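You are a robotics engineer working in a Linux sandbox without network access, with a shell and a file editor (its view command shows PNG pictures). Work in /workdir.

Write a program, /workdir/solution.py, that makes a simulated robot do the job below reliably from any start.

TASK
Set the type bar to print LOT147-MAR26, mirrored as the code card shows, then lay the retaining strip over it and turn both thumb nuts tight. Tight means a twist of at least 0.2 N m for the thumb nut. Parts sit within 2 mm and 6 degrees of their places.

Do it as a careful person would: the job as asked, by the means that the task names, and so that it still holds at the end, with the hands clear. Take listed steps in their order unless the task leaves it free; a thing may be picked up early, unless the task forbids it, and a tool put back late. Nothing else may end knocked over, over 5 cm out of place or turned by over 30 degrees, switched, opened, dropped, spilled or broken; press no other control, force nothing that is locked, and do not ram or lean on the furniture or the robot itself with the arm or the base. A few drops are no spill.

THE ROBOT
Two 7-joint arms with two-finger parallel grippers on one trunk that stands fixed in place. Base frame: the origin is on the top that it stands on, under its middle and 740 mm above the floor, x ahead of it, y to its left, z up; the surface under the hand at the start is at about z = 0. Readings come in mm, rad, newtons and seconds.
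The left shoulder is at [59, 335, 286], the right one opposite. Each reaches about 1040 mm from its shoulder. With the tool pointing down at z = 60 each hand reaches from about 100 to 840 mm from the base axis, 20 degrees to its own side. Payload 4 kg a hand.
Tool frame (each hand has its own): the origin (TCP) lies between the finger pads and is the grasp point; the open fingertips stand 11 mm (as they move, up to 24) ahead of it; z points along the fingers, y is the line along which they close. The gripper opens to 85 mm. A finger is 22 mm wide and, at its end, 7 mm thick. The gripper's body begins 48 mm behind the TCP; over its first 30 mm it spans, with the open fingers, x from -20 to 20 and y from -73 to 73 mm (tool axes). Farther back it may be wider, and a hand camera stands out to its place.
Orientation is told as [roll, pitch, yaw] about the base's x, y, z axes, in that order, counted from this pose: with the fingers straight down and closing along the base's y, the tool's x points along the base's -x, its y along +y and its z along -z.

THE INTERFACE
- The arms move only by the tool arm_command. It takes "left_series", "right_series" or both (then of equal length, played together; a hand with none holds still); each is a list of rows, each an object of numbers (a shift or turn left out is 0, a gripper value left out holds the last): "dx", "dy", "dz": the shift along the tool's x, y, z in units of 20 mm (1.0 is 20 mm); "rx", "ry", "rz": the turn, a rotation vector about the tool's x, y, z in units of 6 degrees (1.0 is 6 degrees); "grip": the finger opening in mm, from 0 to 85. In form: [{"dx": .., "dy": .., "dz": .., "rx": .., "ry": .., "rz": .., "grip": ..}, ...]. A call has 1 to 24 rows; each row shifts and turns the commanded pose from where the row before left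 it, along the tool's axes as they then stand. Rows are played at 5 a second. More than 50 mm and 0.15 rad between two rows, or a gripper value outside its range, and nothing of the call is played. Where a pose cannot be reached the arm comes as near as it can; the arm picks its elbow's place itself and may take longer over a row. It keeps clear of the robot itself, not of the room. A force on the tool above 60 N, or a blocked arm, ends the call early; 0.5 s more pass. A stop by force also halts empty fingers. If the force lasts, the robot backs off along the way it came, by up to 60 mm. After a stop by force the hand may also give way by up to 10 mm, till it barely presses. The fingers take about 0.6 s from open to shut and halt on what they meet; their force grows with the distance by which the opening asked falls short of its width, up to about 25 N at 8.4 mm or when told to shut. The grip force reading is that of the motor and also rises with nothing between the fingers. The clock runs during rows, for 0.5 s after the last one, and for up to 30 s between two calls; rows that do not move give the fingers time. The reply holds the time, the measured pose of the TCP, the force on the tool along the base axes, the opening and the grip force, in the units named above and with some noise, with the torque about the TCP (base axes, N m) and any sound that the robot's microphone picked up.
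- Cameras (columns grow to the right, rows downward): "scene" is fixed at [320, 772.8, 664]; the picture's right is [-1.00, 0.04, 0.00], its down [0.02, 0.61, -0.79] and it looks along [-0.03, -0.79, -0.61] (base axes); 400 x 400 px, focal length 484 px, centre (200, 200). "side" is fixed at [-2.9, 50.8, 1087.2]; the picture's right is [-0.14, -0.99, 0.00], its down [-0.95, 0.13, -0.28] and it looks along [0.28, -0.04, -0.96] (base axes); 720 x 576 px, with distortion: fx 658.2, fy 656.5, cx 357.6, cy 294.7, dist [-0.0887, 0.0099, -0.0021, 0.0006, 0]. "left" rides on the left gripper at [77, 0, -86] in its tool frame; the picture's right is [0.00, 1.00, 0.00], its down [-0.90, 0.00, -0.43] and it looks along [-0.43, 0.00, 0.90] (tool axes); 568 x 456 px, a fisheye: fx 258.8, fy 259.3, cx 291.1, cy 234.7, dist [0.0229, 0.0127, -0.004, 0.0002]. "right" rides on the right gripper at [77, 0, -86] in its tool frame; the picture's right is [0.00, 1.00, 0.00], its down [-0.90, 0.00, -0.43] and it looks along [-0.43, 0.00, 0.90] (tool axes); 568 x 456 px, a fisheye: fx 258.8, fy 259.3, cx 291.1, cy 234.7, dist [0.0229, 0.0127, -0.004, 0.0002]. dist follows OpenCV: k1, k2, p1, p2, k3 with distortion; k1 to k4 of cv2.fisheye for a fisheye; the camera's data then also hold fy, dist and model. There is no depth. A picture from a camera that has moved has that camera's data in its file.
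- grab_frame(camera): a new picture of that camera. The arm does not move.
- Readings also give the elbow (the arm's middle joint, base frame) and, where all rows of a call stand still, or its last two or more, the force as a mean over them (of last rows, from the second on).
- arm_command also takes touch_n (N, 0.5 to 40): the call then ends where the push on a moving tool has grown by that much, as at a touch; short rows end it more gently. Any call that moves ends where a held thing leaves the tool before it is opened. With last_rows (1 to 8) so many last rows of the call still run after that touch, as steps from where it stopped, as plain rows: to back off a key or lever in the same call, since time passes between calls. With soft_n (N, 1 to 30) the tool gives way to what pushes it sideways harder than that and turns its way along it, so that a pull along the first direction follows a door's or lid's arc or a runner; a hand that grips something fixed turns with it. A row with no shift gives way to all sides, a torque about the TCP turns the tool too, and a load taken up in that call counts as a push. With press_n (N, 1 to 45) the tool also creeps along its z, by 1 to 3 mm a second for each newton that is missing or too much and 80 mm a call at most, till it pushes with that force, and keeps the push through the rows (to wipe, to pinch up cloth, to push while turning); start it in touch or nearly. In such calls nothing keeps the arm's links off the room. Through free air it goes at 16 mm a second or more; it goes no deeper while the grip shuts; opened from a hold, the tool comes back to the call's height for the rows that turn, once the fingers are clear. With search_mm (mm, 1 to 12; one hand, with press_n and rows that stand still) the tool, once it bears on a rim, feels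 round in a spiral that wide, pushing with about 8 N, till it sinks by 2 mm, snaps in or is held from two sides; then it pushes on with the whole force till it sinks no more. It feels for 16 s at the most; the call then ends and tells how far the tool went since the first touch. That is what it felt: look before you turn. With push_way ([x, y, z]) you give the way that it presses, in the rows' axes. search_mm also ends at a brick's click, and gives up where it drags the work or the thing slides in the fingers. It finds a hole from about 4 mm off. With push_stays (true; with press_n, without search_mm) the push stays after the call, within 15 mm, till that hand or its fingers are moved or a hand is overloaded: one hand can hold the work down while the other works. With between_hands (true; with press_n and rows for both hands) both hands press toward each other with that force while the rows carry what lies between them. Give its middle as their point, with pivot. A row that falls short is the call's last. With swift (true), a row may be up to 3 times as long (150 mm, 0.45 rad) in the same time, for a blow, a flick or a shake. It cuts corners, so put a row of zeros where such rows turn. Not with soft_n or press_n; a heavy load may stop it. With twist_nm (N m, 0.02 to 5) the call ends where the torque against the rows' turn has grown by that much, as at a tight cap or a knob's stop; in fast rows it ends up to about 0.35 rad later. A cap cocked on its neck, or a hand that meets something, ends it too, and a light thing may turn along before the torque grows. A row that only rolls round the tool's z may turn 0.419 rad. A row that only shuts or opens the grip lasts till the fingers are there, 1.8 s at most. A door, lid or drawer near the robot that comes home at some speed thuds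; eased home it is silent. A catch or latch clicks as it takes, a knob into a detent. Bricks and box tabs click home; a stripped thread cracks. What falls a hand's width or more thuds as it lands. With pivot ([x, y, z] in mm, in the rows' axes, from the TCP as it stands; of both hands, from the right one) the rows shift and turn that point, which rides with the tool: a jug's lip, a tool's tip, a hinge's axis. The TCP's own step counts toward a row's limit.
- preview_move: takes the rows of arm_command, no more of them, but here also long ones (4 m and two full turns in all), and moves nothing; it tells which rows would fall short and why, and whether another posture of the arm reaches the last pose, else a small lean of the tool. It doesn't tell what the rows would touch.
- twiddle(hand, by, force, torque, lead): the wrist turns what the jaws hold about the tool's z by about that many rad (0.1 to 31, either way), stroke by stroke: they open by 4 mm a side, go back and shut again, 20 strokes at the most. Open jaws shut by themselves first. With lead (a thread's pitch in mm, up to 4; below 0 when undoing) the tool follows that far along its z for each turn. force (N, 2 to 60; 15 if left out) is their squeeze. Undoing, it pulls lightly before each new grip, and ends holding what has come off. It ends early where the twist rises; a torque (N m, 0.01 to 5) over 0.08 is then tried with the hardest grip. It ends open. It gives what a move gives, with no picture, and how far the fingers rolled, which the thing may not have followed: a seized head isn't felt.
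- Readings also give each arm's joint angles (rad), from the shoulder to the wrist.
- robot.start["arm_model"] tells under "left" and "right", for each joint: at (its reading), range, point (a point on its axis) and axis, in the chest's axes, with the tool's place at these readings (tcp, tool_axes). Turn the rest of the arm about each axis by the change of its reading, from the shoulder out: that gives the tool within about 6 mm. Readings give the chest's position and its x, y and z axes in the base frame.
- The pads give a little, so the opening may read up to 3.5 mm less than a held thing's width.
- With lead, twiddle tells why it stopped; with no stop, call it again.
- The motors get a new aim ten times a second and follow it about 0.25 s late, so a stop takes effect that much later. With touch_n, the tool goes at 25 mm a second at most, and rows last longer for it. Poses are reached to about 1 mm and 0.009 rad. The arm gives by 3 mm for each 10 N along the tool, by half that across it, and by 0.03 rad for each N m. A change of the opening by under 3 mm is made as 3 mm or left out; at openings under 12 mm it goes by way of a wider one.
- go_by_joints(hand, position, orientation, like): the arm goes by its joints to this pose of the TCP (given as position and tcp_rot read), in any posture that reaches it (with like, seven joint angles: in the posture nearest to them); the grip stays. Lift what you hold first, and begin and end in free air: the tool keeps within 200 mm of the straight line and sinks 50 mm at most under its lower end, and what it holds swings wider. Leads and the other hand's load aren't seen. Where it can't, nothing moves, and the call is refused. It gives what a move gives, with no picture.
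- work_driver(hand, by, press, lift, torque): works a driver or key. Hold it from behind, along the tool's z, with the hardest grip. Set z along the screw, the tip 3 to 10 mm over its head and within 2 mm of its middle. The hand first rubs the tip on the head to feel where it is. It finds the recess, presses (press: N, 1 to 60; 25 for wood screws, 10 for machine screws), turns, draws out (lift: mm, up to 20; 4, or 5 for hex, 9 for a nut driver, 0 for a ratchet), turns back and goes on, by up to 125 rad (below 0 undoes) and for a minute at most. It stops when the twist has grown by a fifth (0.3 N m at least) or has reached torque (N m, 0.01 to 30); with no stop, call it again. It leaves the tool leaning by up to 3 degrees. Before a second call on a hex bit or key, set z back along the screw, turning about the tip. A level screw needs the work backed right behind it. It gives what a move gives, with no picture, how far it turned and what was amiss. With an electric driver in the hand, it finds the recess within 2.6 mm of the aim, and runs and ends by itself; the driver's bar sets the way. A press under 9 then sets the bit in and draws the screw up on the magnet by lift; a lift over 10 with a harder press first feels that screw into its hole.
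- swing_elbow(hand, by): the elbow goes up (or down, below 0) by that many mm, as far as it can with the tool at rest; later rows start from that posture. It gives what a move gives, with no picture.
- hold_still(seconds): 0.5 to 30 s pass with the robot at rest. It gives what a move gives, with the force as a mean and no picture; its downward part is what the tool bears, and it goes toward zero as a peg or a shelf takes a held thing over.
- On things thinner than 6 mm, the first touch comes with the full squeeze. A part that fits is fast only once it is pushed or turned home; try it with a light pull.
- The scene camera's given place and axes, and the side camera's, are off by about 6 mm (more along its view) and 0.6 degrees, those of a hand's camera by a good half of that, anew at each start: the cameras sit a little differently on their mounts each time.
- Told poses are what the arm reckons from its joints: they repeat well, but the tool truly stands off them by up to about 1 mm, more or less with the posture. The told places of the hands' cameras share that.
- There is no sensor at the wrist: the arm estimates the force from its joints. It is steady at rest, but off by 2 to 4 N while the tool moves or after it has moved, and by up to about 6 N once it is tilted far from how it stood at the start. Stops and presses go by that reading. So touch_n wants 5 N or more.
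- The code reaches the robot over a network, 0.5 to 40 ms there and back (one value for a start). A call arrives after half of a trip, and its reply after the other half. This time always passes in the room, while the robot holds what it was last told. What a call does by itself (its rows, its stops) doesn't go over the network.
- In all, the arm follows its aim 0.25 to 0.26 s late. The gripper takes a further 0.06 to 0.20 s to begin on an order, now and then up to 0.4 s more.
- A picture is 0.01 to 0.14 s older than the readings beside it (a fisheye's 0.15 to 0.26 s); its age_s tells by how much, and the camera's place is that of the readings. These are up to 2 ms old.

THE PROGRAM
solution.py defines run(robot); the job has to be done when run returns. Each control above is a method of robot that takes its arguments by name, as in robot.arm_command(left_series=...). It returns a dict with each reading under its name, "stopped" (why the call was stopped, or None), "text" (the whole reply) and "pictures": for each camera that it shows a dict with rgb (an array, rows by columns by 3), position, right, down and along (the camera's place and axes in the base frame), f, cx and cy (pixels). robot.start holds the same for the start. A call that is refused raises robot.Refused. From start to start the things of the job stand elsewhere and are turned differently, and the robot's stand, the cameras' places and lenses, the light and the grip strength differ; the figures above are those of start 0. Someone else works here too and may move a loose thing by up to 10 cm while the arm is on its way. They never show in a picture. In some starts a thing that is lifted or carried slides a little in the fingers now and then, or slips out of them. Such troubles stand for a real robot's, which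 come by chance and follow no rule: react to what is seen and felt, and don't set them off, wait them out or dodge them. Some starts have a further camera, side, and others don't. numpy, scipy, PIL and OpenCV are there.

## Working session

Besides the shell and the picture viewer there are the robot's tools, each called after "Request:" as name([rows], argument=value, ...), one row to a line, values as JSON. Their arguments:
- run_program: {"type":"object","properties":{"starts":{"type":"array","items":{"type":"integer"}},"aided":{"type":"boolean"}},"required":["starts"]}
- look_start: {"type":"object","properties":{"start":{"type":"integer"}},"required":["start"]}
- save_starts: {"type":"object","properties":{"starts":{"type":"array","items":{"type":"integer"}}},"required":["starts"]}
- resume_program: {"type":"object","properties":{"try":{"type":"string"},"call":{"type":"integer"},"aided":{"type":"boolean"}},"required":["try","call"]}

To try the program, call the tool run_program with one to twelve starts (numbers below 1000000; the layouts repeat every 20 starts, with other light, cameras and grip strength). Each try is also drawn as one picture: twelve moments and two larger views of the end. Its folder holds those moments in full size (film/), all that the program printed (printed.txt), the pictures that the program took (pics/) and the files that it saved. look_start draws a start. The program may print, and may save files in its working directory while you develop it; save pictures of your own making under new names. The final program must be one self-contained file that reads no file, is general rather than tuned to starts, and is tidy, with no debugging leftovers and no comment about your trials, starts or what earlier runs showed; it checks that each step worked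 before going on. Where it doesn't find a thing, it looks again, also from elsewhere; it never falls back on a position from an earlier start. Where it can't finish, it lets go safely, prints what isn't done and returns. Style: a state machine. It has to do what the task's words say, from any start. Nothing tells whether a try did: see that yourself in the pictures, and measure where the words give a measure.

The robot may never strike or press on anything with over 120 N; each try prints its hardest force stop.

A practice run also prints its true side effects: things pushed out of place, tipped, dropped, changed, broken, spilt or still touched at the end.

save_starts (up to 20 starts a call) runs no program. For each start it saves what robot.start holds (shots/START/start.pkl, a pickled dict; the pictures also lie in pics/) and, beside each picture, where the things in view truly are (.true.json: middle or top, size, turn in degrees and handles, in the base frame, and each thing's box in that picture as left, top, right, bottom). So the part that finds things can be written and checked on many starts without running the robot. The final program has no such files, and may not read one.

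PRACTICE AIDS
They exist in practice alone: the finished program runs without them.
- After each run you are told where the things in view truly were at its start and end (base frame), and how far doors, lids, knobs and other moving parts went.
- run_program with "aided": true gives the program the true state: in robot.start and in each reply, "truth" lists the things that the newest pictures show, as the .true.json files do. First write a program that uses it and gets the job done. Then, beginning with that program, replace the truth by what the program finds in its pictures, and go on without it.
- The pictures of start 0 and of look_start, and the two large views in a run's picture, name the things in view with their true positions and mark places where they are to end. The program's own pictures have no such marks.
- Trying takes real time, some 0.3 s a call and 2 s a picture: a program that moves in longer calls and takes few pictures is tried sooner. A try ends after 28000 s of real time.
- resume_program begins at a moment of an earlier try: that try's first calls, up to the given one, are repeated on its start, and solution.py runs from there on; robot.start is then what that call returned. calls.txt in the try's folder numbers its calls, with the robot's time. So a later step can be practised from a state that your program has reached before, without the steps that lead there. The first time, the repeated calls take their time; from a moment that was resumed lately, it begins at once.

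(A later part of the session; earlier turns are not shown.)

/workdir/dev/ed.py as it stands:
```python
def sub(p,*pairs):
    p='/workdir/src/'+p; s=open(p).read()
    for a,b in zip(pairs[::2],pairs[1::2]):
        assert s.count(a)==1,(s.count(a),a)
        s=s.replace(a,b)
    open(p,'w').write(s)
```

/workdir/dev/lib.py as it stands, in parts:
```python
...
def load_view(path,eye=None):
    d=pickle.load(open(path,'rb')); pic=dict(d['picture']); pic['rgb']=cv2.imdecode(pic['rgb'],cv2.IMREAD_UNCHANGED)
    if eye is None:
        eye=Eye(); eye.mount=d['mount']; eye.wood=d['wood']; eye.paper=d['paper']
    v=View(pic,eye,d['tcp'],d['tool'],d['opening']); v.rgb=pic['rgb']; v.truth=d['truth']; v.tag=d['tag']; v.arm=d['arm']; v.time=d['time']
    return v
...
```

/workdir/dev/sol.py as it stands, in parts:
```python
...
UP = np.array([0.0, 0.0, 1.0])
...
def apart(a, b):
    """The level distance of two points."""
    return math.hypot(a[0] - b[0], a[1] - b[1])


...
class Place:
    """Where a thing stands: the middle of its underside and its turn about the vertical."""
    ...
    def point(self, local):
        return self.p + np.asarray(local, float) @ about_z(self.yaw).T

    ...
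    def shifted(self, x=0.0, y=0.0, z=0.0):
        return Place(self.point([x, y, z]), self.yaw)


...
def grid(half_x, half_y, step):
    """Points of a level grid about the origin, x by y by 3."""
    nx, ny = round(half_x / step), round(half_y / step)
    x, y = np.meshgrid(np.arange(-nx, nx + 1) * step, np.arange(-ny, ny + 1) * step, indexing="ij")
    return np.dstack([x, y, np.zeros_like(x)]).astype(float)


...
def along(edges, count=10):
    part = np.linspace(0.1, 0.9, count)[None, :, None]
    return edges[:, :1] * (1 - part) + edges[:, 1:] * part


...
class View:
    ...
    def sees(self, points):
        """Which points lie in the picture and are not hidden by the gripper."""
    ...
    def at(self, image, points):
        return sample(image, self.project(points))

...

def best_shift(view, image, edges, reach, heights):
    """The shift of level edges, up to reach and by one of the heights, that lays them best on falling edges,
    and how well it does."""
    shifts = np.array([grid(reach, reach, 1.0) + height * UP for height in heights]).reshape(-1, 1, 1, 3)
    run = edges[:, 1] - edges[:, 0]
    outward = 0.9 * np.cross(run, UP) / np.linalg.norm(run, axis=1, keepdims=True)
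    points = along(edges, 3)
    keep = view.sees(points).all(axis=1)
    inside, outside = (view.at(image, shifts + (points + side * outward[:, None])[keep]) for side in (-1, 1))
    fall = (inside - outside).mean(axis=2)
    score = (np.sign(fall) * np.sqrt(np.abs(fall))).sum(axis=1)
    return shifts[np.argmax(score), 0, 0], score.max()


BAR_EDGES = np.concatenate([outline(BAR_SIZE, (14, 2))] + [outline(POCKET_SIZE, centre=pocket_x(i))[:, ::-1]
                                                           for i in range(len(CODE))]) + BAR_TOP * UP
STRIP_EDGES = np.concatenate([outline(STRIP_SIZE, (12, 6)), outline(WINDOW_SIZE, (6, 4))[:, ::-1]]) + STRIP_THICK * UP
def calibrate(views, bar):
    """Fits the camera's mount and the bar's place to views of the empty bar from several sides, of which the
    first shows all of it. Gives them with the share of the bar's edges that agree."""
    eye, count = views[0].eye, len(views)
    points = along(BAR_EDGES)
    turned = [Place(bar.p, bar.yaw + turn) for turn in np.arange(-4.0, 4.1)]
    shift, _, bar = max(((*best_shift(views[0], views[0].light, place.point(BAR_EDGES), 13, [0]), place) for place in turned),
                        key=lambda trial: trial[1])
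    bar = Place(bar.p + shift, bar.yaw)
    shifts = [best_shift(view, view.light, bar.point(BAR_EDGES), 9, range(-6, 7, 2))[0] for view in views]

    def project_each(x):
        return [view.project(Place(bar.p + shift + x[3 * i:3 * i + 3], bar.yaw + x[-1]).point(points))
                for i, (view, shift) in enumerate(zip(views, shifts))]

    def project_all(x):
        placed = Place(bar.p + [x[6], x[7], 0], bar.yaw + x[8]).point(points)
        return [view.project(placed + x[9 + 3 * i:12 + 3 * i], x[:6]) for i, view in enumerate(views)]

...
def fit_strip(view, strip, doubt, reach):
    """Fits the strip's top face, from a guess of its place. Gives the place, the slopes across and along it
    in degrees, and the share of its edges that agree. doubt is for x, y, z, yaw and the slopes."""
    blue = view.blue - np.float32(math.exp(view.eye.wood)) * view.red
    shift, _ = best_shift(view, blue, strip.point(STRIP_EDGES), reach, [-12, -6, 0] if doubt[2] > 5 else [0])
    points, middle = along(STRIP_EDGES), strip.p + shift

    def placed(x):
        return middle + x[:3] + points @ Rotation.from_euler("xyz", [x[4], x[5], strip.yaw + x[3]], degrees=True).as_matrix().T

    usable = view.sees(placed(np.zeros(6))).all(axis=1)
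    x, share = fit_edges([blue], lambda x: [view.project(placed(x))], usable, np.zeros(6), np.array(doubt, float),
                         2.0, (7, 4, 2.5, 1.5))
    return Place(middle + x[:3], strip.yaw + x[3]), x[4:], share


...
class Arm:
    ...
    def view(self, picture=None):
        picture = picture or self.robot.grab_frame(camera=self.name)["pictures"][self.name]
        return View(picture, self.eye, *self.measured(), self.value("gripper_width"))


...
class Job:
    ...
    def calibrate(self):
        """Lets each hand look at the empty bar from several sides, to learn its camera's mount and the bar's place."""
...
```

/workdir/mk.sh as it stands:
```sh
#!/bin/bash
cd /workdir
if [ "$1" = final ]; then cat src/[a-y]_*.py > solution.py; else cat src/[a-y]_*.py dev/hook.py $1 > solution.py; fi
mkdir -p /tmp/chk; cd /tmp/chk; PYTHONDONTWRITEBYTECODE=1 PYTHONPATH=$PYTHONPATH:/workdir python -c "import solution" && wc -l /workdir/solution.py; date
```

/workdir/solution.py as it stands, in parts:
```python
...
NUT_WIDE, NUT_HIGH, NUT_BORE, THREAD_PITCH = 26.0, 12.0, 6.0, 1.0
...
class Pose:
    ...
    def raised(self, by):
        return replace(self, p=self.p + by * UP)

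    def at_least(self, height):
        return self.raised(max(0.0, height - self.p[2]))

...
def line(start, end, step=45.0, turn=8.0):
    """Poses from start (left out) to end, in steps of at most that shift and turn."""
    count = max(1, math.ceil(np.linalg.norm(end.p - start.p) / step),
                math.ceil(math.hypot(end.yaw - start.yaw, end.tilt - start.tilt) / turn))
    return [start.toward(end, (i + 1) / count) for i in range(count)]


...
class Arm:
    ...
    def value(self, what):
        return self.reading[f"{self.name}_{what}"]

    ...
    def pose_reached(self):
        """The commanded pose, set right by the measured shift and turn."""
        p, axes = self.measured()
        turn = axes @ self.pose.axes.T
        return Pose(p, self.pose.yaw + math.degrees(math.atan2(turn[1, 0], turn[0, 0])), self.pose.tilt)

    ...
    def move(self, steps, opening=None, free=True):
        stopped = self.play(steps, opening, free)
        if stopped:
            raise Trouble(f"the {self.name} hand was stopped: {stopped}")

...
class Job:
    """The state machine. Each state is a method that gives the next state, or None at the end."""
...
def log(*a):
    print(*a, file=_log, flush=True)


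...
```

```bash
cd /workdir; cat dev/t8.py dev/t9.py; echo; cat dev/vw.py; cat runs/015_start52/log.txt | head -30; grep -h calibrate runs/01[45]_*/log.txt | cut -c1-260
```

```text
from lib import *
import sol
ims=[]
for run,ns,b,tr in (('015_start46',range(6,10),Place(np.array([266.3,1.4,0]),-90.9),(265,0)),('015_start52',range(10,14),Place(np.array([265.25,-50.34,0]),-90.2),(265,-50))):
    W=[load_view(f'/workdir/runs/{run}/view_{n:03d}.pkl') for n in ns]
    for v in W: v.eye=W[0].eye
    W=W[2:]+W[:2]
    ob=sol.best_shift
    def spy(*a):
        r=ob(*a); print('   shift',r); return r
    sol.best_shift=spy
    m,p,s=sol.calibrate(W,b); sol.best_shift=ob
    print(np.round(m*[1,1,1,57.3,57.3,57.3],2),np.round(p.p,2),round(p.yaw,2),round(s,2))
    for v in W:
        im=v.rgb.copy()
        for q in v.project(along(p.point(BAR_EDGES)),m).reshape(-1,2)[::3]: cv2.circle(im,tuple(np.round(q).astype(int)),0,(255,0,0),-1)
        ims.append(cv2.resize(im,None,fx=0.75,fy=0.75,interpolation=cv2.INTER_AREA))
sheet(ims,4,'a.png')
from lib import *
import re,ast
def recal(run):
    V=run_views(run)
    t=dict([t for v in V for t in v.truth if 'rest' in t['name']][0]); c=[t['centre'][0]-180,t['centre'][1]]
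    bars={}
    for arm in ('left','right'):
        W=[v for v in V if v.arm==arm and v.tag.startswith('calib')][:4]; e=W[0].eye
        d=load_view(sorted(glob.glob(f'/workdir/runs/{run}/view_*.pkl'))[V.index(W[0])]).eye; e.wood,e.paper=d.wood,d.paper
        m,p,s=calibrate(W[2:]+W[:2],Place(np.array([c[0]+2,c[1]-2,0.]),-90.)); e.mount=m; bars[arm]=p
        print(run,arm,np.round(m*[1,1,1,57.3,57.3,57.3],2),np.round(p.p[:2]-c,2),round(p.yaw,2),round(s,2))
    return V,bars
if __name__=='__main__':
  for run in sys.argv[1:]:
    V,bars=recal(run)
    for v in V:
        if not v.tag.startswith('carry:slug'): continue
        sign=v.tag[-1]; k=CODE.index(sign); bar=bars[v.arm]
        t=[t for t in v.truth if NAMES.get(t['name'].replace(' slug',''))==sign][0]
        _,_,face=read_face(v,np.r_[t['centre'][:2],v.tcp[2]-6.2],5,[sign],(-100,-90,-80))[0]
        fb=fit_bar(v,bar,k+2)
        yaw=math.degrees(math.atan2(-v.tool[0,1],v.tool[1,1]))
        print(sign,v.arm[0],round(yaw),'seen-true',np.round(face.p[:2]-t['centre'][:2],1),'aside %.2f'%((face.p-v.tcp)@v.tool[:,1]),'bar',np.round(fb.p[:2]-bar.p[:2],2),round(fb.yaw-bar.yaw,2))

import pickle,cv2,numpy as np,sys
def load(run,i): return pickle.load(open(f'/workdir/runs/{run}/snap_{i:03d}.pkl','rb'))
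def sheet(ims,cols,name,scale=1.0,rgb=True):
    ims=[cv2.resize(i,None,fx=scale,fy=scale,interpolation=cv2.INTER_CUBIC) if scale!=1 else i for i in ims]
    ims=[np.dstack([i]*3) if i.ndim==2 else i for i in ims]
    h=max(i.shape[0] for i in ims); w=max(i.shape[1] for i in ims)
    rows=(len(ims)+cols-1)//cols
    out=np.zeros((rows*(h+2),cols*(w+2),3),np.uint8)
    for k,i in enumerate(ims):
        r,c=divmod(k,cols); out[r*(h+2):r*(h+2)+i.shape[0],c*(w+2):c*(w+2)+i.shape[1]]=np.clip(i,0,255)
    cv2.imwrite('/workdir/v/'+name,out[...,::-1] if rgb else out)
grab keys ['stopped', 'text', 'taken', 'truth', 'pictures']
2 v2 t27 c7 l survey: bar [268.8, -43.8, 0.0]@-90.0 strip [448.8, -45.0, 12.0]@-90.0 nuts ['[319.0, 49.5, 0.0]@-90.0', '[268.0, 226.5, 0.0]@-90.0'] specks 15
   !! Trouble("the right camera's views of the bar do not agree")
11 v6 t66 c8 r calibrate: [('left', [3.23, -4.78, -2.22, -0.32, -0.25, 0.21], '[265.25, -50.34, 0.0]@-90.21'), ('right', [0.0, 0.0, 0.0, 0.0, 0.0, 0.0], 'None')]
28 v14 t72 c0 r recover: 
30 v14 t89 c7 l survey: bar [265.2, -50.3, 0.0]@-90.2 strip [445.0, -46.2, 12.0]@-90.0 nuts ['[317.5, 49.5, 0.0]@-90.2', '[265.0, 225.0, 0.0]@-90.2'] specks 15
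   !! Trouble("the right camera's views of the bar do not agree")
39 v18 t111 c3 r calibrate: [('left', [3.23, -4.78, -2.22, -0.32, -0.25, 0.21], '[265.25, -50.34, 0.0]@-90.21'), ('right', [0.0, 0.0, 0.0, 0.0, 0.0, 0.0], 'None')]
48 v22 t116 c0 r recover: 
50 v22 t133 c5 l survey: bar [265.2, -50.3, 0.0]@-90.2 strip [447.7, -46.2, 12.0]@-89.2 nuts ['[319.0, 51.0, 0.0]@-90.2', '[265.0, 225.0, 0.0]@-90.2'] specks 16
59 v26 t153 c3 r calibrate: [('left', [3.23, -4.78, -2.22, -0.32, -0.25, 0.21], '[265.25, -50.34, 0.0]@-90.21'), ('right', [-2.99, 3.47, 7.48, -0.28, 0.24, -0.05], '[264.99, -49.7, 0.0]@-89.93')]
68 v30 t164 c1 l search:slug L TMA-1367 specks 8
71 v31 t172 c1 r search:slug L LOTMARF-1234567 specks 1
74 v32 t176 c1 r find_part:slug L [430.9, -295.7, 4.0]@257.5 true [([431.0, -296.0, 21.0], -103.0, 0)]
      in hand at [431.8, -292.7, 43.7]@257.4 exp [431.1, -295.6, 3.8]@257.4 moved [0.02, 0.0, 0.0] 0.0 true [([431.0, -296.0, 21.0], -103.0, 0)]
78 v34 t182 c0 r pick_up:slug L [431.6, -292.8, 43.9]@257.5 final True w 17.8
      in hand at [265.4, -139.9, 106.0]@270.0 exp [265.4, -142.9, 66.1]@270.0 moved [-0.11, 0.0, 0.0] 0.0 true [([265.0, -143.0, 83.0], -90.0, 0)]
83 v35 t186 c0 r carry:slug L 
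      call 87 arm_command r [264.8, -140.5, 61.8] F [-0.6, 1.0, 3.2] w 17.8 stopped in row 10 (right hand): TOUCH  
85 v36 t190 c0 r put_in:slug L 
87 v36 t193 c0 r check_seat:slug L [264.8, -143.5, 22.0]@-89.9 true [([265.0, -143.0, 39.0], -90.0, 0)] off [-0.08, -0.12, 0.0]
91 v37 t198 c1 r find_part:slug O [375.0, -280.3, 4.0]@-109.4 true [([375.0, -280.0, 21.0], -110.0, 0)]
      in hand at [376.2, -277.6, 43.7]@250.6 exp [375.2, -280.3, 3.8]@-109.4 moved [-0.27, -0.0, 0.0] 0.0 true [([375.0, -280.0, 21.0], -110.0, 0)]
95 v39 t204 c0 r pick_up:slug O [376.0, -277.5, 43.9]@250.6 final True w 17.8
      in hand at [265.4, -123.6, 106.2]@270.0 exp [265.5, -126.6, 66.3]@-90.0 moved [-0.03, 0.08, -0.0] 0.0 true [([266.0, -126.0, 84.0], -90.0, 0)]
100 v40 t207 c0 r carry:slug O 
      call 104 arm_command r [264.6, -123.9, 61.5] F [-0.9, 2.0, 2.9] w 17.8 stopped in row 10 (right hand): TOUCH  
102 v41 t211 c0 r put_in:slug O 
104 v41 t214 c0 r check_seat:slug O [264.9, -126.5, 22.0]@-90.0 true [([265.0, -126.0, 39.0], -90.0, 0)] off [0.22, 0.12, 0.0]
108 v42 t224 c1 l find_part:slug T [371.8, 205.6, 4.0]@91.5 true [([371.0, 206.0, 21.0], 92.0, 0)]
11 v6 t65 c6 r calibrate: [('left', [3.03, 3.71, -0.79, -0.02, -0.07, -0.42], '[265.36, -99.49, 0.0]@-90.11'), ('right', [1.36, 1.1, 1.8, 0.42, -0.03, 0.13], '[265.55, -99.55, 0.0]@-90.25')]
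225 v61 t413 c0 l calibrate:slug R [('left', [3.03, 3.71, -0.79, -0.02, -0.07, -0.42], '[265.36, -99.49, 0.0]@-90.11'), ('right', [1.36, 1.1, 1.8, 0.42, -0.03, 0.13], '[265.55, -99.55, 0.0]@-90.25')]
249 v70 t466 c0 l calibrate:slug R [('left', [3.03, 3.71, -0.79, -0.02, -0.07, -0.42], '[265.36, -99.49, 0.0]@-90.11'), ('right', [1.36, 1.1, 1.8, 0.42, -0.03, 0.13], '[265.55, -99.55, 0.0]@-90.25')]
271 v78 t514 c0 l calibrate:slug R [('left', [3.03, 3.71, -0.79, -0.02, -0.07, -0.42], '[265.36, -99.49, 0.0]@-90.11'), ('right', [1.36, 1.1, 1.8, 0.42, -0.03, 0.13], '[265.55, -99.55, 0.0]@-90.25')]
299 v89 t572 c0 l calibrate:slug R [('left', [3.03, 3.71, -0.79, -0.02, -0.07, -0.42], '[265.36, -99.49, 0.0]@-90.11'), ('right', [1.36, 1.1, 1.8, 0.42, -0.03, 0.13], '[265.55, -99.55, 0.0]@-90.25')]
323 v98 t625 c0 l calibrate:slug R [('left', [3.03, 3.71, -0.79, -0.02, -0.07, -0.42], '[265.36, -99.49, 0.0]@-90.11'), ('right', [1.36, 1.1, 1.8, 0.42, -0.03, 0.13], '[265.55, -99.55, 0.0]@-90.25')]
345 v106 t673 c0 l calibrate:slug R [('left', [3.03, 3.71, -0.79, -0.02, -0.07, -0.42], '[265.36, -99.49, 0.0]@-90.11'), ('right', [1.36, 1.1, 1.8, 0.42, -0.03, 0.13], '[265.55, -99.55, 0.0]@-90.25')]
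371 v116 t726 c0 l calibrate:slug R [('left', [3.03, 3.71, -0.79, -0.02, -0.07, -0.42], '[265.36, -99.49, 0.0]@-90.11'), ('right', [1.36, 1.1, 1.8, 0.42, -0.03, 0.13], '[265.55, -99.55, 0.0]@-90.25')]
395 v125 t781 c0 l calibrate:slug R [('left', [3.03, 3.71, -0.79, -0.02, -0.07, -0.42], '[265.36, -99.49, 0.0]@-90.11'), ('right', [1.36, 1.1, 1.8, 0.42, -0.03, 0.13], '[265.55, -99.55, 0.0]@-90.25')]
12 v6 t65 c6 r calibrate: [('left', [1.12, 0.02, -5.8, -0.18, 0.13, 0.06], '[264.41, -50.42, 0.0]@-89.99'), ('right', [-1.6, 0.04, -7.2, 0.1, 0.24, 0.17], '[264.8, -50.27, 0.0]@-90.00')]
12 v6 t67 c6 r calibrate: [('left', [1.16, -0.34, -1.16, -0.23, 0.26, -0.21], '[216.59, -49.22, 0.0]@-90.08'), ('right', [0.22, -3.61, -8.43, 0.15, 0.06, -0.01], '[215.84, -49.64, 0.0]@-90.00')]
365 v82 t710 c0 r calibrate:left thumb nut [('left', [1.16, -0.34, -1.16, -0.23, 0.26, -0.21], '[216.59, -49.22, 0.0]@-90.08'), ('right', [0.22, -3.61, -8.43, 0.15, 0.06, -0.01], '[215.84, -49.64, 0.0]@-90.00')]
12 v6 t65 c6 r calibrate: [('left', [-0.96, 1.77, 2.08, 0.31, -0.23, 0.34], '[263.99, -100.23, 0.0]@-89.95'), ('right', [1.97, 4.36, 2.62, 0.09, 0.19, 0.14], '[264.05, -100.16, 0.0]@-89.98')]
11 v6 t67 c6 r calibrate: [('left', [2.92, 3.99, -0.59, -0.0, -0.1, -0.36], '[264.62, -99.87, 0.0]@-90.18'), ('right', [0.64, 1.01, 1.41, 0.3, 0.2, 0.03], '[265.27, -99.74, 0.0]@-90.09')]
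12 v6 t66 c6 r calibrate: [('left', [1.1, -1.62, 3.91, 0.2, 0.04, 0.24], '[265.52, -49.85, 0.0]@-90.03'), ('right', [1.7, -0.08, -6.69, -0.37, -0.06, 0.03], '[264.38, -50.79, 0.0]@-90.06')]
92 v33 t164 c0 r calibrate:slug T [('left', [1.1, -1.62, 3.91, 0.2, 0.04, 0.24], '[265.52, -49.85, 0.0]@-90.03'), ('right', [1.7, -0.08, -6.69, -0.37, -0.06, 0.03], '[264.38, -50.79, 0.0]@-90.06')]
112 v40 t208 c0 r calibrate:slug T [('left', [1.1, -1.62, 3.91, 0.2, 0.04, 0.24], '[265.52, -49.85, 0.0]@-90.03'), ('right', [1.7, -0.08, -6.69, -0.37, -0.06, 0.03], '[264.38, -50.79, 0.0]@-90.06')]
135 v48 t263 c0 l calibrate:slug T [('left', [1.1, -1.62, 3.91, 0.2, 0.04, 0.24], '[265.52, -49.85, 0.0]@-90.03'), ('right', [1.7, -0.08, -6.69, -0.37, -0.06, 0.03], '[264.38, -50.79, 0.0]@-90.06')]
154 v55 t306 c0 r calibrate:slug T [('left', [1.1, -1.62, 3.91, 0.2, 0.04, 0.24], '[265.52, -49.85, 0.0]@-90.03'), ('right', [1.7, -0.08, -6.69, -0.37, -0.06, 0.03], '[264.38, -50.79, 0.0]@-90.06')]
174 v62 t353 c0 r calibrate:slug T [('left', [1.1, -1.62, 3.91, 0.2, 0.04, 0.24], '[265.52, -49.85, 0.0]@-90.03'), ('right', [1.7, -0.08, -6.69, -0.37, -0.06, 0.03], '[264.38, -50.79, 0.0]@-90.06')]
197 v70 t410 c0 l calibrate:slug T [('left', [1.1, -1.62, 3.91, 0.2, 0.04, 0.24], '[265.52, -49.85, 0.0]@-90.03'), ('right', [1.7, -0.08, -6.69, -0.37, -0.06, 0.03], '[264.38, -50.79, 0.0]@-90.06')]
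216 v77 t452 c0 r calibrate:slug T [('left', [1.1, -1.62, 3.91, 0.2, 0.04, 0.24], '[265.52, -49.85, 0.0]@-90.03'), ('right', [1.7, -0.08, -6.69, -0.37, -0.06, 0.03], '[264.38, -50.79, 0.0]@-90.06')]
236 v84 t498 c0 r calibrate:slug T [('left', [1.1, -1.62, 3.91, 0.2, 0.04, 0.24], '[265.52, -49.85, 0.0]@-90.03'), ('right', [1.7, -0.08, -6.69, -0.37, -0.06, 0.03], '[264.38, -50.79, 0.0]@-90.06')]
259 v92 t555 c0 l calibrate:slug T [('left', [1.1, -1.62, 3.91, 0.2, 0.04, 0.24], '[265.52, -49.85, 0.0]@-90.03'), ('right', [1.7, -0.08, -6.69, -0.37, -0.06, 0.03], '[264.38, -50.79, 0.0]@-90.06')]
278 v99 t597 c0 r calibrate:slug T [('left', [1.1, -1.62, 3.91, 0.2, 0.04, 0.24], '[265.52, -49.85, 0.0]@-90.03'), ('right', [1.7, -0.08, -6.69, -0.37, -0.06, 0.03], '[264.38, -50.79, 0.0]@-90.06')]
300 v107 t646 c0 r calibrate:slug T [('left', [1.1, -1.62, 3.91, 0.2, 0.04, 0.24], '[265.52, -49.85, 0.0]@-90.03'), ('right', [1.7, -0.08, -6.69, -0.37, -0.06, 0.03], '[264.38, -50.79, 0.0]@-90.06')]
323 v115 t702 c0 l calibrate:slug T [('left', [1.1, -1.62, 3.91, 0.2, 0.04, 0.24], '[265.52, -49.85, 0.0]@-90.03'), ('right', [1.7, -0.08, -6.69, -0.37, -0.06, 0.03], '[264.38, -50.79, 0.0]@-90.06')]
342 v122 t742 c0 r calibrate:slug T [('left', [1.1, -1.62, 3.91, 0.2, 0.04, 0.24], '[265.52, -49.85, 0.0]@-90.03'), ('right', [1.7, -0.08, -6.69, -0.37, -0.06, 0.03], '[264.38, -50.79, 0.0]@-90.06')]
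364 v130 t792 c0 r calibrate:slug T [('left', [1.1, -1.62, 3.91, 0.2, 0.04, 0.24], '[265.52, -49.85, 0.0]@-90.03'), ('right', [1.7, -0.08, -6.69, -0.37, -0.06, 0.03], '[264.38, -50.79, 0.0]@-90.06')]
12 v6 t73 c6 r calibrate: [('left', [3.32, 4.08, -4.47, 0.26, 0.57, 0.0], '[214.52, -100.13, 0.0]@-89.91'), ('right', [2.64, 0.75, -2.19, -0.1, -0.13, 0.16], '[214.72, -100.02, 0.0]@-90.07')]
12 v6 t46 c4 l calibrate: [('left', [0.0, 0.0, 0.0, 0.0, 0.0, 0.0], 'None'), ('right', [0.0, 0.0, 0.0, 0.0, 0.0, 0.0], 'None')]
31 v14 t107 c6 l calibrate: [('left', [-0.72, -6.4, -2.56, -0.09, 0.4, -0.25], '[265.05, -0.1, 0.0]@-90.11'), ('right', [2.09, 1.41, -5.18, 0.07, -0.06, 0.47], '[264.79, -0.43, 0.0]@-89.98')]
322 v100 t512 c0 r calibrate:right thumb nut [('left', [-0.72, -6.4, -2.56, -0.09, 0.4, -0.25], '[265.05, -0.1, 0.0]@-90.11'), ('right', [2.09, 1.41, -5.18, 0.07, -0.06, 0.47], '[264.79, -0.43, 0.0]@-89.98')]
365 v112 t582 c0 l calibrate:right thumb nut [('left', [-0.72, -6.4, -2.56, -0.09, 0.4, -0.25], '[265.05, -0.1, 0.0]@-90.11'), ('right', [2.09, 1.41, -5.18, 0.07, -0.06, 0.47], '[264.79, -0.43, 0.0]@-89.98')]
11 v6 t67 c6 r calibrate: [('left', [1.99, 0.33, -0.42, 0.3, 0.21, 0.31], '[215.16, 50.37, 0.0]@-89.95'), ('right', [0.27, -0.84, -3.27, 0.08, 0.2, -0.22], '[214.37, 49.68, 0.0]@-89.92')]
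11 v6 t65 c6 r calibrate: [('left', [-0.98, 1.96, -1.08, 0.14, 0.29, 0.27], '[264.87, -49.88, 0.0]@-90.00'), ('right', [0.57, 2.33, -0.99, -0.16, 0.18, 0.06], '[265.07, -50.11, 0.0]@-89.88')]
11 v6 t67 c7 r calibrate: [('left', [-0.9, -0.07, 0.44, 0.27, 0.29, -0.25], '[265.14, -49.79, 0.0]@-89.86'), ('right', [-2.39, 0.1, -5.53, -0.06, 0.25, -0.34], '[264.86, -49.63, 0.0]@-89.99')]
11 v6 t66 c6 r calibrate: [('left', [0.21, 0.04, -0.05, 0.14, 0.15, 0.1], '[265.03, -49.8, 0.0]@-90.15'), ('right', [0.69, 0.72, -2.52, 0.07, 0.37, -0.26], '[265.39, -50.04, 0.0]@-89.78')]
11 v6 t66 c8 r calibrate: [('left', [3.23, -4.78, -2.22, -0.32, -0.25, 0.21], '[265.25, -50.34, 0.0]@-90.21'), ('right', [0.0, 0.0, 0.0, 0.0, 0.0, 0.0], 'None')]
39 v18 t111 c3 r calibrate: [('left', [3.23, -4.78, -2.22, -0.32, -0.25, 0.21], '[265.25, -50.34, 0.0]@-90.21'), ('right', [0.0, 0.0, 0.0, 0.0, 0.0, 0.0], 'None')]
59 v26 t153 c3 r calibrate: [('left', [3.23, -4.78, -2.22, -0.32, -0.25, 0.21], '[265.25, -50.34, 0.0]@-90.21'), ('right', [-2.99, 3.47, 7.48, -0.28, 0.24, -0.05], '[264.99, -49.7, 0.0]@-89.93')]
459 v109 t974 c0 l calibrate:left thumb nut [('left', [3.23, -4.78, -2.22, -0.32, -0.25, 0.21], '[265.25, -50.34, 0.0]@-90.21'), ('right', [-2.99, 3.47, 7.48, -0.28, 0.24, -0.05], '[264.99, -49.7, 0.0]@-89.93')]
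470 v113 t997 c0 r calibrate:left thumb nut [('left', [3.23, -4.78, -2.22, -0.32, -0.25, 0.21], '[265.25, -50.34, 0.0]@-90.21'), ('right', [-2.99, 3.47, 7.48, -0.28, 0.24, -0.05], '[264.99, -49.7, 0.0]@-89.93')]
481 v117 t1020 c0 l calibrate:left thumb nut [('left', [3.23, -4.78, -2.22, -0.32, -0.25, 0.21], '[265.25, -50.34, 0.0]@-90.21'), ('right', [-2.99, 3.47, 7.48, -0.28, 0.24, -0.05], '[264.99, -49.7, 0.0]@-89.93')]
492 v121 t1044 c0 r calibrate:left thumb nut [('left', [3.23, -4.78, -2.22, -0.32, -0.25, 0.21], '[265.25, -50.34, 0.0]@-90.21'), ('right', [-2.99, 3.47, 7.48, -0.28, 0.24, -0.05], '[264.99, -49.7, 0.0]@-89.93')]
503 v125 t1067 c0 l calibrate:left thumb nut [('left', [3.23, -4.78, -2.22, -0.32, -0.25, 0.21], '[265.25, -50.34, 0.0]@-90.21'), ('right', [-2.99, 3.47, 7.48, -0.28, 0.24, -0.05], '[264.99, -49.7, 0.0]@-89.93')]
514 v129 t1088 c0 r calibrate:left thumb nut [('left', [3.23, -4.78, -2.22, -0.32, -0.25, 0.21], '[265.25, -50.34, 0.0]@-90.21'), ('right', [-2.99, 3.47, 7.48, -0.28, 0.24, -0.05], '[264.99, -49.7, 0.0]@-89.93')]
525 v133 t1110 c0 l calibrate:left thumb nut [('left', [3.23, -4.78, -2.22, -0.32, -0.25, 0.21], '[265.25, -50.34, 0.0]@-90.21'), ('right', [-2.99, 3.47, 7.48, -0.28, 0.24, -0.05], '[264.99, -49.7, 0.0]@-89.93')]
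536 v137 t1133 c0 r calibrate:left thumb nut [('left', [3.23, -4.78, -2.22, -0.32, -0.25, 0.21], '[265.25, -50.34, 0.0]@-90.21'), ('right', [-2.99, 3.47, 7.48, -0.28, 0.24, -0.05], '[264.99, -49.7, 0.0]@-89.93')]
547 v141 t1155 c0 l calibrate:left thumb nut [('left', [3.23, -4.78, -2.22, -0.32, -0.25, 0.21], '[265.25, -50.34, 0.0]@-90.21'), ('right', [-2.99, 3.47, 7.48, -0.28, 0.24, -0.05], '[264.99, -49.7, 0.0]@-89.93')]
558 v145 t1178 c0 r calibrate:left thumb nut [('left', [3.23, -4.78, -2.22, -0.32, -0.25, 0.21], '[265.25, -50.34, 0.0]@-90.21'), ('right', [-2.99, 3.47, 7.48, -0.28, 0.24, -0.05], '[264.99, -49.7, 0.0]@-89.93')]
569 v149 t1201 c0 l calibrate:left thumb nut [('left', [3.23, -4.78, -2.22, -0.32, -0.25, 0.21], '[265.25, -50.34, 0.0]@-90.21'), ('right', [-2.99, 3.47, 7.48, -0.28, 0.24, -0.05], '[264.99, -49.7, 0.0]@-89.93')]
580 v153 t1224 c0 r calibrate:left thumb nut [('left', [3.23, -4.78, -2.22, -0.32, -0.25, 0.21], '[265.25, -50.34, 0.0]@-90.21'), ('right', [-2.99, 3.47, 7.48, -0.28, 0.24, -0.05], '[264.99, -49.7, 0.0]@-89.93')]
11 v6 t67 c8 r calibrate: [('left', [0.88, -0.66, 9.82, 0.23, -0.12, 0.04], '[265.98, -50.16, 0.0]@-90.18'), ('right', [-0.58, -1.61, -1.61, 0.26, 0.07, 0.65], '[264.8, -49.82, 0.0]@-90.22')]
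303 v91 t466 c0 r calibrate:retaining strip [('left', [0.88, -0.66, 9.82, 0.23, -0.12, 0.04], '[265.98, -50.16, 0.0]@-90.18'), ('right', [-0.58, -1.61, -1.61, 0.26, 0.07, 0.65], '[264.8, -49.82, 0.0]@-90.22')]
11 v6 t68 c7 r calibrate: [('left', [3.47, 1.98, -0.75, 0.16, -0.11, 0.0], '[214.89, -50.27, 0.0]@-90.04'), ('right', [0.78, -0.83, 2.2, -0.18, 0.35, -0.31], '[215.28, -49.94, 0.0]@-89.91')]
13 v6 t76 c7 r calibrate: [('left', [-0.1, 2.35, 0.31, -0.31, 0.08, -0.08], '[215.1, -49.35, 0.0]@-89.91'), ('right', [-0.59, 1.85, -2.02, -0.02, 0.13, 0.46], '[215.51, -50.17, 0.0]@-90.06')]
```

```bash
cd /workdir/dev; cat > e1.py <<'EOF'
from ed import sub
s=open('/workdir/src/b_vision.py').read()
a=s.index('def best_shift'); b=s.index('BAR_EDGES = ')
s=s[:a]+'''def best_place(view, image, edges, guess, reach, heights, turns=(0.0,)):
    """The place of a thing, within reach of a guess and off by one of the heights and turns, that lays its
    level edges best on falling edges of the image."""
    half = np.ceil(np.abs(edges[..., :2]).max(axis=(0, 1))).astype(int)
    inward = np.cross(UP, edges[:, 1] - edges[:, 0])[:, :2]
    model = np.zeros((*(2 * half + 1), 2), np.float32)
    cells = np.round(along(edges, 4)[..., :2] + half).astype(int)
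    np.add.at(model, (cells[..., 0], cells[..., 1]), np.sign(inward)[:, None])
    field, trials = grid(*(half + reach), 1.0) + edges[0, 0, 2] * UP, []
    seen = view.sees(guess.point(field))[..., None]
    for height, turn in itertools.product(heights, turns):
        place = Place(guess.p + height * UP, guess.yaw + turn)
        slopes = np.dstack(np.gradient(cv2.GaussianBlur(view.at(image, place.point(field)), (0, 0), 0.7))) * seen
        score = cv2.matchTemplate(np.sign(slopes) * np.sqrt(np.abs(slopes)), model, cv2.TM_CCORR)
        i, j = np.unravel_index(np.argmax(score), score.shape)
        trials.append((score[i, j], place.shifted(i - reach, j - reach)))
    return max(trials, key=lambda trial: trial[0])[1]


'''+s[b:]
open('/workdir/src/b_vision.py','w').write(s)
sub('b_vision.py','''    turned = [Place(bar.p, bar.yaw + turn) for turn in np.arange(-4.0, 4.1)]
    shift, _, bar = max(((*best_shift(views[0], views[0].light, place.point(BAR_EDGES), 13, [0]), place) for place in turned),
                        key=lambda trial: trial[1])
    bar = Place(bar.p + shift, bar.yaw)
    shifts = [best_shift(view, view.light, bar.point(BAR_EDGES), 9, range(-6, 7, 2))[0] for view in views]
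''','''    heights = np.arange(-14.0, 14.1, 2.0)
    bar = Place(bar.p, best_place(views[0], views[0].light, BAR_EDGES, bar, 22, heights, np.arange(-3.0, 3.1)).yaw)
    shifts = [best_place(view, view.light, BAR_EDGES, bar, 22, heights, (-0.6, 0.0, 0.6)).p - bar.p for view in views]
''','''    shift, _ = best_shift(view, blue, strip.point(STRIP_EDGES), reach, [-12, -6, 0] if doubt[2] > 5 else [0])
    points, middle = along(STRIP_EDGES), strip.p + shift
''','''    points, middle = along(STRIP_EDGES), best_place(view, blue, STRIP_EDGES, strip, reach, [-12, -6, 0] if doubt[2] > 5 else [0]).p
''')
EOF
python e1.py
cat > t20.py <<'EOF'
from lib import *
import sol,time
rng=np.random.default_rng(int(sys.argv[1]))
sig=float(sys.argv[2])
for run in sorted(glob.glob('/workdir/runs/01[45]_*')):
    fs=sorted(glob.glob(run+'/view_*.pkl'))[:30]
    V=[load_view(f) for f in fs]
    t=[t for v in V for t in v.truth if 'rest' in t['name']][0]; c=np.array([t['centre'][0]-180,t['centre'][1],0.])
    for arm in ('left','right'):
        W=[v for v in V if v.arm==arm and v.tag.startswith('calib')][:4]
        e=W[0].eye; e.mount=np.zeros(6)
        extra=rng.normal(size=3)*sig*[1,1,1.3]
        for v in W: v.eye=e; v.told_place=v.told_place-v.told_axes@extra
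        g=Place(c+np.r_[rng.normal(size=2)*4,0],-90+rng.normal()*1.0)
        t0=time.time()
        m,p,s=calibrate(W[2:]+W[:2],g)
        bad=s<0.7 or apart(p.p,c)>2
        print('!!' if bad else '  ',run[-11:],arm[0],np.round(m*[1,1,1,57.3,57.3,57.3],1),np.round((p.p-c)[:2],1),round(p.yaw,1),round(s,2),'%.1fs'%(time.time()-t0),np.round(m[:3]-extra,1))
EOF
(python t20.py 1 0 > /tmp/o1.txt &) ; sleep 2; python t20.py 2 3.5 > /tmp/o2.txt; cat /tmp/o1.txt; grep '!!' /tmp/o2.txt; wc -l /tmp/o2.txt
```

```text
   014_start41 l [ 3.   4.1 -0.7  0.  -0.1 -0.4] [-0.4  0.1] -90.1 0.96 5.8s [ 3.   4.1 -0.7]
   014_start41 r [ 1.2  1.5  1.5  0.4 -0.1  0.2] [0.  0.6] -90.3 0.95 6.2s [1.2 1.5 1.5]
   014_start42 l [ 1.   0.3 -5.8 -0.2  0.1  0.1] [0.3 0.4] -90.1 0.94 5.6s [ 1.   0.3 -5.8]
   014_start42 r [-1.7  0.5 -7.5  0.1  0.2  0.1] [ 0.5 -0.1] -90.0 0.96 6.2s [-1.7  0.5 -7.5]
   014_start43 l [ 1.2 -0.1 -1.2 -0.2  0.3 -0.3] [0.4 0.2] -90.0 0.96 5.7s [ 1.2 -0.1 -1.2]
   014_start43 r [ 0.3 -3.2 -8.8  0.2  0.1 -0.1] [-0.1  0.3] -89.9 0.96 5.0s [ 0.3 -3.2 -8.8]
   014_start48 l [-0.9  1.9  2.2  0.3 -0.2  0.4] [0. 0.] -90.0 0.96 5.0s [-0.9  1.9  2.2]
   014_start48 r [2.1 4.7 2.2 0.1 0.1 0.2] [-0.3 -0.3] -90.1 0.96 4.8s [2.1 4.7 2.2]
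   015_start41 l [ 2.9  4.  -0.6 -0.  -0.1 -0.4] [-0.4  0.1] -90.2 0.94 5.7s [ 2.9  4.  -0.6]
   015_start41 r [0.6 1.  1.4 0.3 0.2 0. ] [0.3 0.3] -90.1 0.95 6.1s [0.6 1.  1.4]
   015_start44 l [ 1.1 -1.6  3.9  0.2  0.   0.2] [0.5 0.1] -90.0 0.95 5.8s [ 1.1 -1.6  3.9]
   015_start44 r [ 1.7 -0.1 -6.7 -0.4 -0.1  0. ] [-0.6 -0.8] -90.1 0.95 5.8s [ 1.7 -0.1 -6.7]
   015_start45 l [ 3.3  3.9 -4.5  0.2  0.6  0. ] [-0.5 -0.1] -89.9 0.99 6.1s [ 3.3  3.9 -4.5]
   015_start45 r [ 2.6  0.7 -2.2 -0.1 -0.1  0.2] [-0.3 -0. ] -90.1 0.92 4.9s [ 2.6  0.7 -2.2]
   015_start46 l [-0.6 -6.1 -2.5 -0.   0.4 -0.4] [-0.1 -0.2] -89.9 0.94 5.4s [-0.6 -6.1 -2.5]
   015_start46 r [ 2.1  1.4 -5.2  0.1 -0.1  0.5] [-0.2 -0.4] -90.0 0.96 6.3s [ 2.1  1.4 -5.2]
   015_start47 l [ 2.   0.3 -0.4  0.3  0.2  0.3] [0.2 0.4] -89.9 0.97 6.1s [ 2.   0.3 -0.4]
   015_start47 r [ 0.3 -0.8 -3.3  0.1  0.2 -0.2] [-0.6 -0.3] -89.9 0.96 5.4s [ 0.3 -0.8 -3.3]
   015_start49 l [-1.   2.  -1.1  0.1  0.3  0.3] [-0.1  0.1] -90.0 0.96 5.8s [-1.   2.  -1.1]
   015_start49 r [ 0.5  2.3 -1.  -0.2  0.2  0.1] [ 0.1 -0.1] -89.9 0.91 6.0s [ 0.5  2.3 -1. ]
   015_start50 l [-0.9 -0.1  0.4  0.3  0.3 -0.2] [0.1 0.2] -89.9 0.88 5.4s [-0.9 -0.1  0.4]
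   015_start50 r [-2.3  0.1 -5.5 -0.1  0.2 -0.3] [-0.1  0.4] -90.0 0.97 6.4s [-2.3  0.1 -5.5]
   015_start51 l [ 0.2  0.  -0.   0.1  0.2  0.1] [0.  0.2] -90.1 0.93 6.4s [ 0.2  0.  -0. ]
   015_start51 r [ 0.7  0.8 -2.5  0.1  0.4 -0.3] [ 0.4 -0. ] -89.8 0.95 6.3s [ 0.7  0.8 -2.5]
   015_start52 l [ 3.2 -4.8 -2.2 -0.3 -0.3  0.2] [ 0.2 -0.3] -90.2 0.94 8.3s [ 3.2 -4.8 -2.2]
   015_start52 r [-2.9  3.2  7.5 -0.3  0.2 -0.1] [0.1 0.2] -89.9 0.95 8.3s [-2.9  3.2  7.5]
   015_start53 l [ 0.8 -0.6  9.8  0.2 -0.1  0.1] [ 1.  -0.2] -90.2 0.99 5.8s [ 0.8 -0.6  9.8]
   015_start53 r [-0.6 -1.6 -1.6  0.3  0.1  0.6] [-0.2  0.2] -90.2 0.94 5.8s [-0.6 -1.6 -1.6]
   015_start54 l [ 3.5  2.  -0.8  0.2 -0.1  0. ] [-0.1 -0.3] -90.0 0.95 5.3s [ 3.5  2.  -0.8]
   015_start54 r [ 0.8 -0.8  2.2 -0.2  0.3 -0.3] [0.3 0.1] -89.9 0.85 7.1s [ 0.8 -0.8  2.2]
   015_start55 l [-0.1  2.4  0.3 -0.3  0.1 -0.1] [0.1 0.6] -89.9 0.94 8.1s [-0.1  2.4  0.3]
   015_start55 r [-0.6  1.8 -2.  -0.   0.1  0.5] [ 0.5 -0.2] -90.1 0.94 6.1s [-0.6  1.8 -2. ]
32 /tmp/o2.txt
```

```bash
cd /workdir; for r in 52 41 49 54 55 50; do echo == $r; grep -E "twiddle|run_down|put_in:.*nut|Trouble" runs/015_start$r/log.txt | grep -v "not in sight" | cut -c1-230; done; grep -n twiddle runs/015_start52/calls.txt | head -3; sed -n 400,412p runs/015_start52/calls.txt | cut -c1-300
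```

```text
== 52
   !! Trouble("the right camera's views of the bar do not agree")
   !! Trouble("the right camera's views of the bar do not agree")
318 v101 t524 c0 l put_in:right thumb nut 
      call 358 twiddle l [265.2, -174.3, 66.9] F [-0.9, 1.4, -1.1] w 38.8 the twist at the wrist rose to the torque asked for {'fingers rolled': 0.349, 'strokes': 2} 
320 v101 t674 c0 l run_down:right thumb nut 
377 v105 t700 c0 r put_in:left thumb nut 
      call 417 twiddle r [264.9, 74.4, 68.7] F [-1.9, 0.8, -0.1] w 38.8  {'fingers rolled': 0.995, 'strokes': 1} 
      call 423 twiddle r [264.6, 73.2, 68.6] F [-0.3, 2.2, 0.9] w 38.8  {'fingers rolled': 0.995, 'strokes': 1} 
      call 429 twiddle r [264.8, 73.7, 68.5] F [0.1, 0.8, 0.6] w 39.2  {'fingers rolled': 0.995, 'strokes': 1} 
      call 435 twiddle r [265.3, 73.9, 68.5] F [-1.2, 1.8, -0.1] w 39.2  {'fingers rolled': 0.995, 'strokes': 1} 
      call 441 twiddle r [264.7, 73.8, 68.6] F [-0.1, 1.3, 0.0] w 39.2  {'fingers rolled': 0.995, 'strokes': 2} 
      call 447 twiddle r [264.6, 73.5, 68.3] F [-0.7, 2.0, 0.6] w 39.2  {'fingers rolled': 0.995, 'strokes': 1} 
   !! Trouble('the left thumb nut does not get tight')
379 v105 t957 c0 r run_down:left thumb nut 
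== 41
332 v94 t575 c0 l put_in:right thumb nut 
      call 373 twiddle l [264.6, -224.8, 68.1] F [0.6, 0.6, -0.1] w 38.4 the twist at the wrist rose to the torque asked for {'fingers rolled': 0.454, 'strokes': 2} 
335 v94 t729 c0 l run_down:right thumb nut 
390 v98 t745 c0 l put_in:left thumb nut 
      call 430 twiddle l [264.3, 22.6, 68.9] F [-0.9, 1.0, 0.1] w 38.9  {'fingers rolled': 0.995, 'strokes': 2} 
      call 436 twiddle l [265.0, 22.9, 69.2] F [0.0, -0.3, 0.5] w 38.9  {'fingers rolled': 0.995, 'strokes': 2} 
      call 442 twiddle l [264.8, 22.8, 68.4] F [0.7, 1.2, 0.3] w 38.9 the twist at the wrist rose to the torque asked for {'fingers rolled': 0.297, 'strokes': 2} 
392 v98 t965 c0 l run_down:left thumb nut 
== 49
279 v85 t467 c0 r put_in:right thumb nut 
      call 320 twiddle r [265.0, -173.9, 68.1] F [-0.9, 1.3, -1.4] w 38.9  {'fingers rolled': 0.995, 'strokes': 1} 
      call 326 twiddle r [265.0, -174.3, 68.6] F [-0.1, 0.2, -2.8] w 38.9  {'fingers rolled': 0.995, 'strokes': 1} 
      call 332 twiddle r [264.7, -174.6, 68.7] F [0.9, 0.5, -2.0] w 38.9  {'fingers rolled': 0.995, 'strokes': 2} 
      call 338 twiddle r [265.2, -173.6, 68.7] F [-0.4, -0.8, -1.6] w 38.9  {'fingers rolled': 0.995, 'strokes': 1} 
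      call 344 twiddle r [265.0, -174.9, 68.6] F [0.1, 0.6, -1.3] w 38.9 the twist at the wrist rose to the torque asked for {'fingers rolled': 0.035, 'strokes': 2} 
282 v85 t722 c1 r run_down:right thumb nut 
361 v89 t739 c0 r put_in:left thumb nut 
      call 401 twiddle r [265.3, 73.7, 67.6] F [0.8, 2.3, -1.6] w 38.3 the twist at the wrist rose to the torque asked for {'fingers rolled': 0.192, 'strokes': 2} 
363 v89 t888 c0 r run_down:left thumb nut 
== 54
   !! Trouble('the slug A has shifted in the fingers')
   !! Trouble('the slug R has shifted in the fingers')
   !! Trouble('the slug R has shifted in the fingers')
   !! Trouble('the slug R has shifted in the fingers')
   !! Trouble('the slug R has shifted in the fingers')
   !! Trouble('the slug R has shifted in the fingers')
382 v106 t602 c0 l put_in:right thumb nut 
      call 422 twiddle l [214.6, -174.3, 68.3] F [0.8, 1.2, 1.2] w 38.5 the twist at the wrist rose to the torque asked for {'fingers rolled': 0.017, 'strokes': 2} 
384 v106 t756 c0 l run_down:right thumb nut 
453 v112 t806 c0 l put_in:left thumb nut 
      call 493 twiddle l [214.6, 72.6, 68.6] F [0.2, 0.0, 0.1] w 38.7  {'fingers rolled': 0.995, 'strokes': 1} 
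      call 499 twiddle l [215.1, 73.0, 68.4] F [-0.4, 0.5, -0.6] w 39.5 the twist at the wrist rose to the torque asked for {'fingers rolled': 0.401, 'strokes': 2} 
455 v112 t986 c0 l run_down:left thumb nut 
== 55
307 v90 t489 c0 l put_in:right thumb nut 
      call 347 twiddle l [214.4, -172.4, 68.0] F [-2.7, -1.0, -1.6] w 38.7 the twist at the wrist rose to the torque asked for {'fingers rolled': 0.035, 'strokes': 2} 
309 v90 t640 c0 l run_down:right thumb nut 
364 v94 t666 c0 l put_in:left thumb nut 
      call 405 twiddle l [215.6, 75.0, 68.2] F [-3.2, -1.5, -2.2] w 39.7  {'fingers rolled': 0.995, 'strokes': 2} 
      call 411 twiddle l [215.3, 74.8, 68.2] F [-3.1, -0.6, -1.6] w 39.7  {'fingers rolled': 0.995, 'strokes': 1} 
      call 417 twiddle l [214.6, 75.2, 68.9] F [-4.5, -0.6, -1.9] w 38.7  {'fingers rolled': 0.995, 'strokes': 1} 
      call 423 twiddle l [215.0, 74.5, 69.1] F [-0.7, -0.2, -1.4] w 38.7 the twist at the wrist rose to the torque asked for {'fingers rolled': 0.524, 'strokes': 2} 
367 v94 t902 c0 l run_down:left thumb nut 
== 50
292 v87 t475 c0 r put_in:right thumb nut 
      call 332 twiddle r [264.3, -172.1, 68.6] F [-1.0, 0.8, -0.4] w 39.2 the twist at the wrist rose to the torque asked for {'fingers rolled': 0.192, 'strokes': 2} 
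294 v87 t629 c0 r run_down:right thumb nut 
349 v91 t647 c0 r put_in:left thumb nut 
      call 389 twiddle r [264.9, 74.2, 68.2] F [-1.9, 0.4, -0.5] w 38.4 the twist at the wrist rose to the torque asked for {'fingers rolled': 0.017, 'strokes': 2} 
351 v91 t798 c0 r run_down:left thumb nut 
358:358 658.4 s twiddle
417:417 828.5 s twiddle
423:423 851.0 s twiddle
400 768.5 s arm_command
401 771.6 s arm_command
402 775.1 s arm_command
403 778.4 s arm_command
404 781.5 s arm_command
405 784.8 s arm_command
406 788.0 s arm_command
407 791.3 s arm_command
408 794.6 s arm_command
409 797.9 s arm_command
410 801.0 s arm_command
411 804.1 s arm_command
412 807.4 s arm_command
```

```bash
cd /workdir; cat > dev/exn.py <<'EOF'


_begin = Job.begin


def _b(self):
    self.scene.steps = [self.scene.strip] + self.scene.nuts
    return _begin(self)


Job.begin = _b


def _strokes(self, start, count):
    nut, arm = self.part, self.arm
    for _ in range(count):
        start = start.raised(-THREAD_PITCH * nut.swing / 360).at_least(self.lowest)
        end = replace(start, yaw=start.yaw - nut.swing)
        arm.move([0.0], free=False)
        r0 = (arm.value("ft_force"), arm.value("ft_torque")[2], arm.value("gripper_width"), arm.value("grasp_force"))
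        arm.move([*line(start, end, turn=23.5), end], free=False)
        r1 = (arm.value("ft_force"), arm.value("ft_torque")[2], arm.value("gripper_width"), round(arm.pose_reached().yaw - end.yaw, 1))
        snd = {k: v for k, v in arm.reading.items() if "sound" in k}
        arm.move([NUT_WIDE + nut.release_room, *line(end, start, turn=23.5)], free=False)
        tr = self.robot.grab_frame(camera=arm.name).get("truth") or []
        tr = [(t["centre"], t["yaw"], t.get("tilt")) for t in tr if "nut" in t["name"] and apart(t["centre"], start.p) < 20]
        log("   S", round(start.p[2], 1), r0, r1, "open", arm.value("ft_torque")[2], tr, snd)
    return start


Job.strokes = _strokes
EOF
./mk.sh dev/exn.py 2>&1 | tail -2; cat mk.sh >/dev/null; tail -5 solution.py
```

```text
1608 /workdir/solution.py
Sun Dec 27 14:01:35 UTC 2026
        log("   S", round(start.p[2], 1), r0, r1, "open", arm.value("ft_torque")[2], tr, snd)
    return start


Job.strokes = _strokes
```

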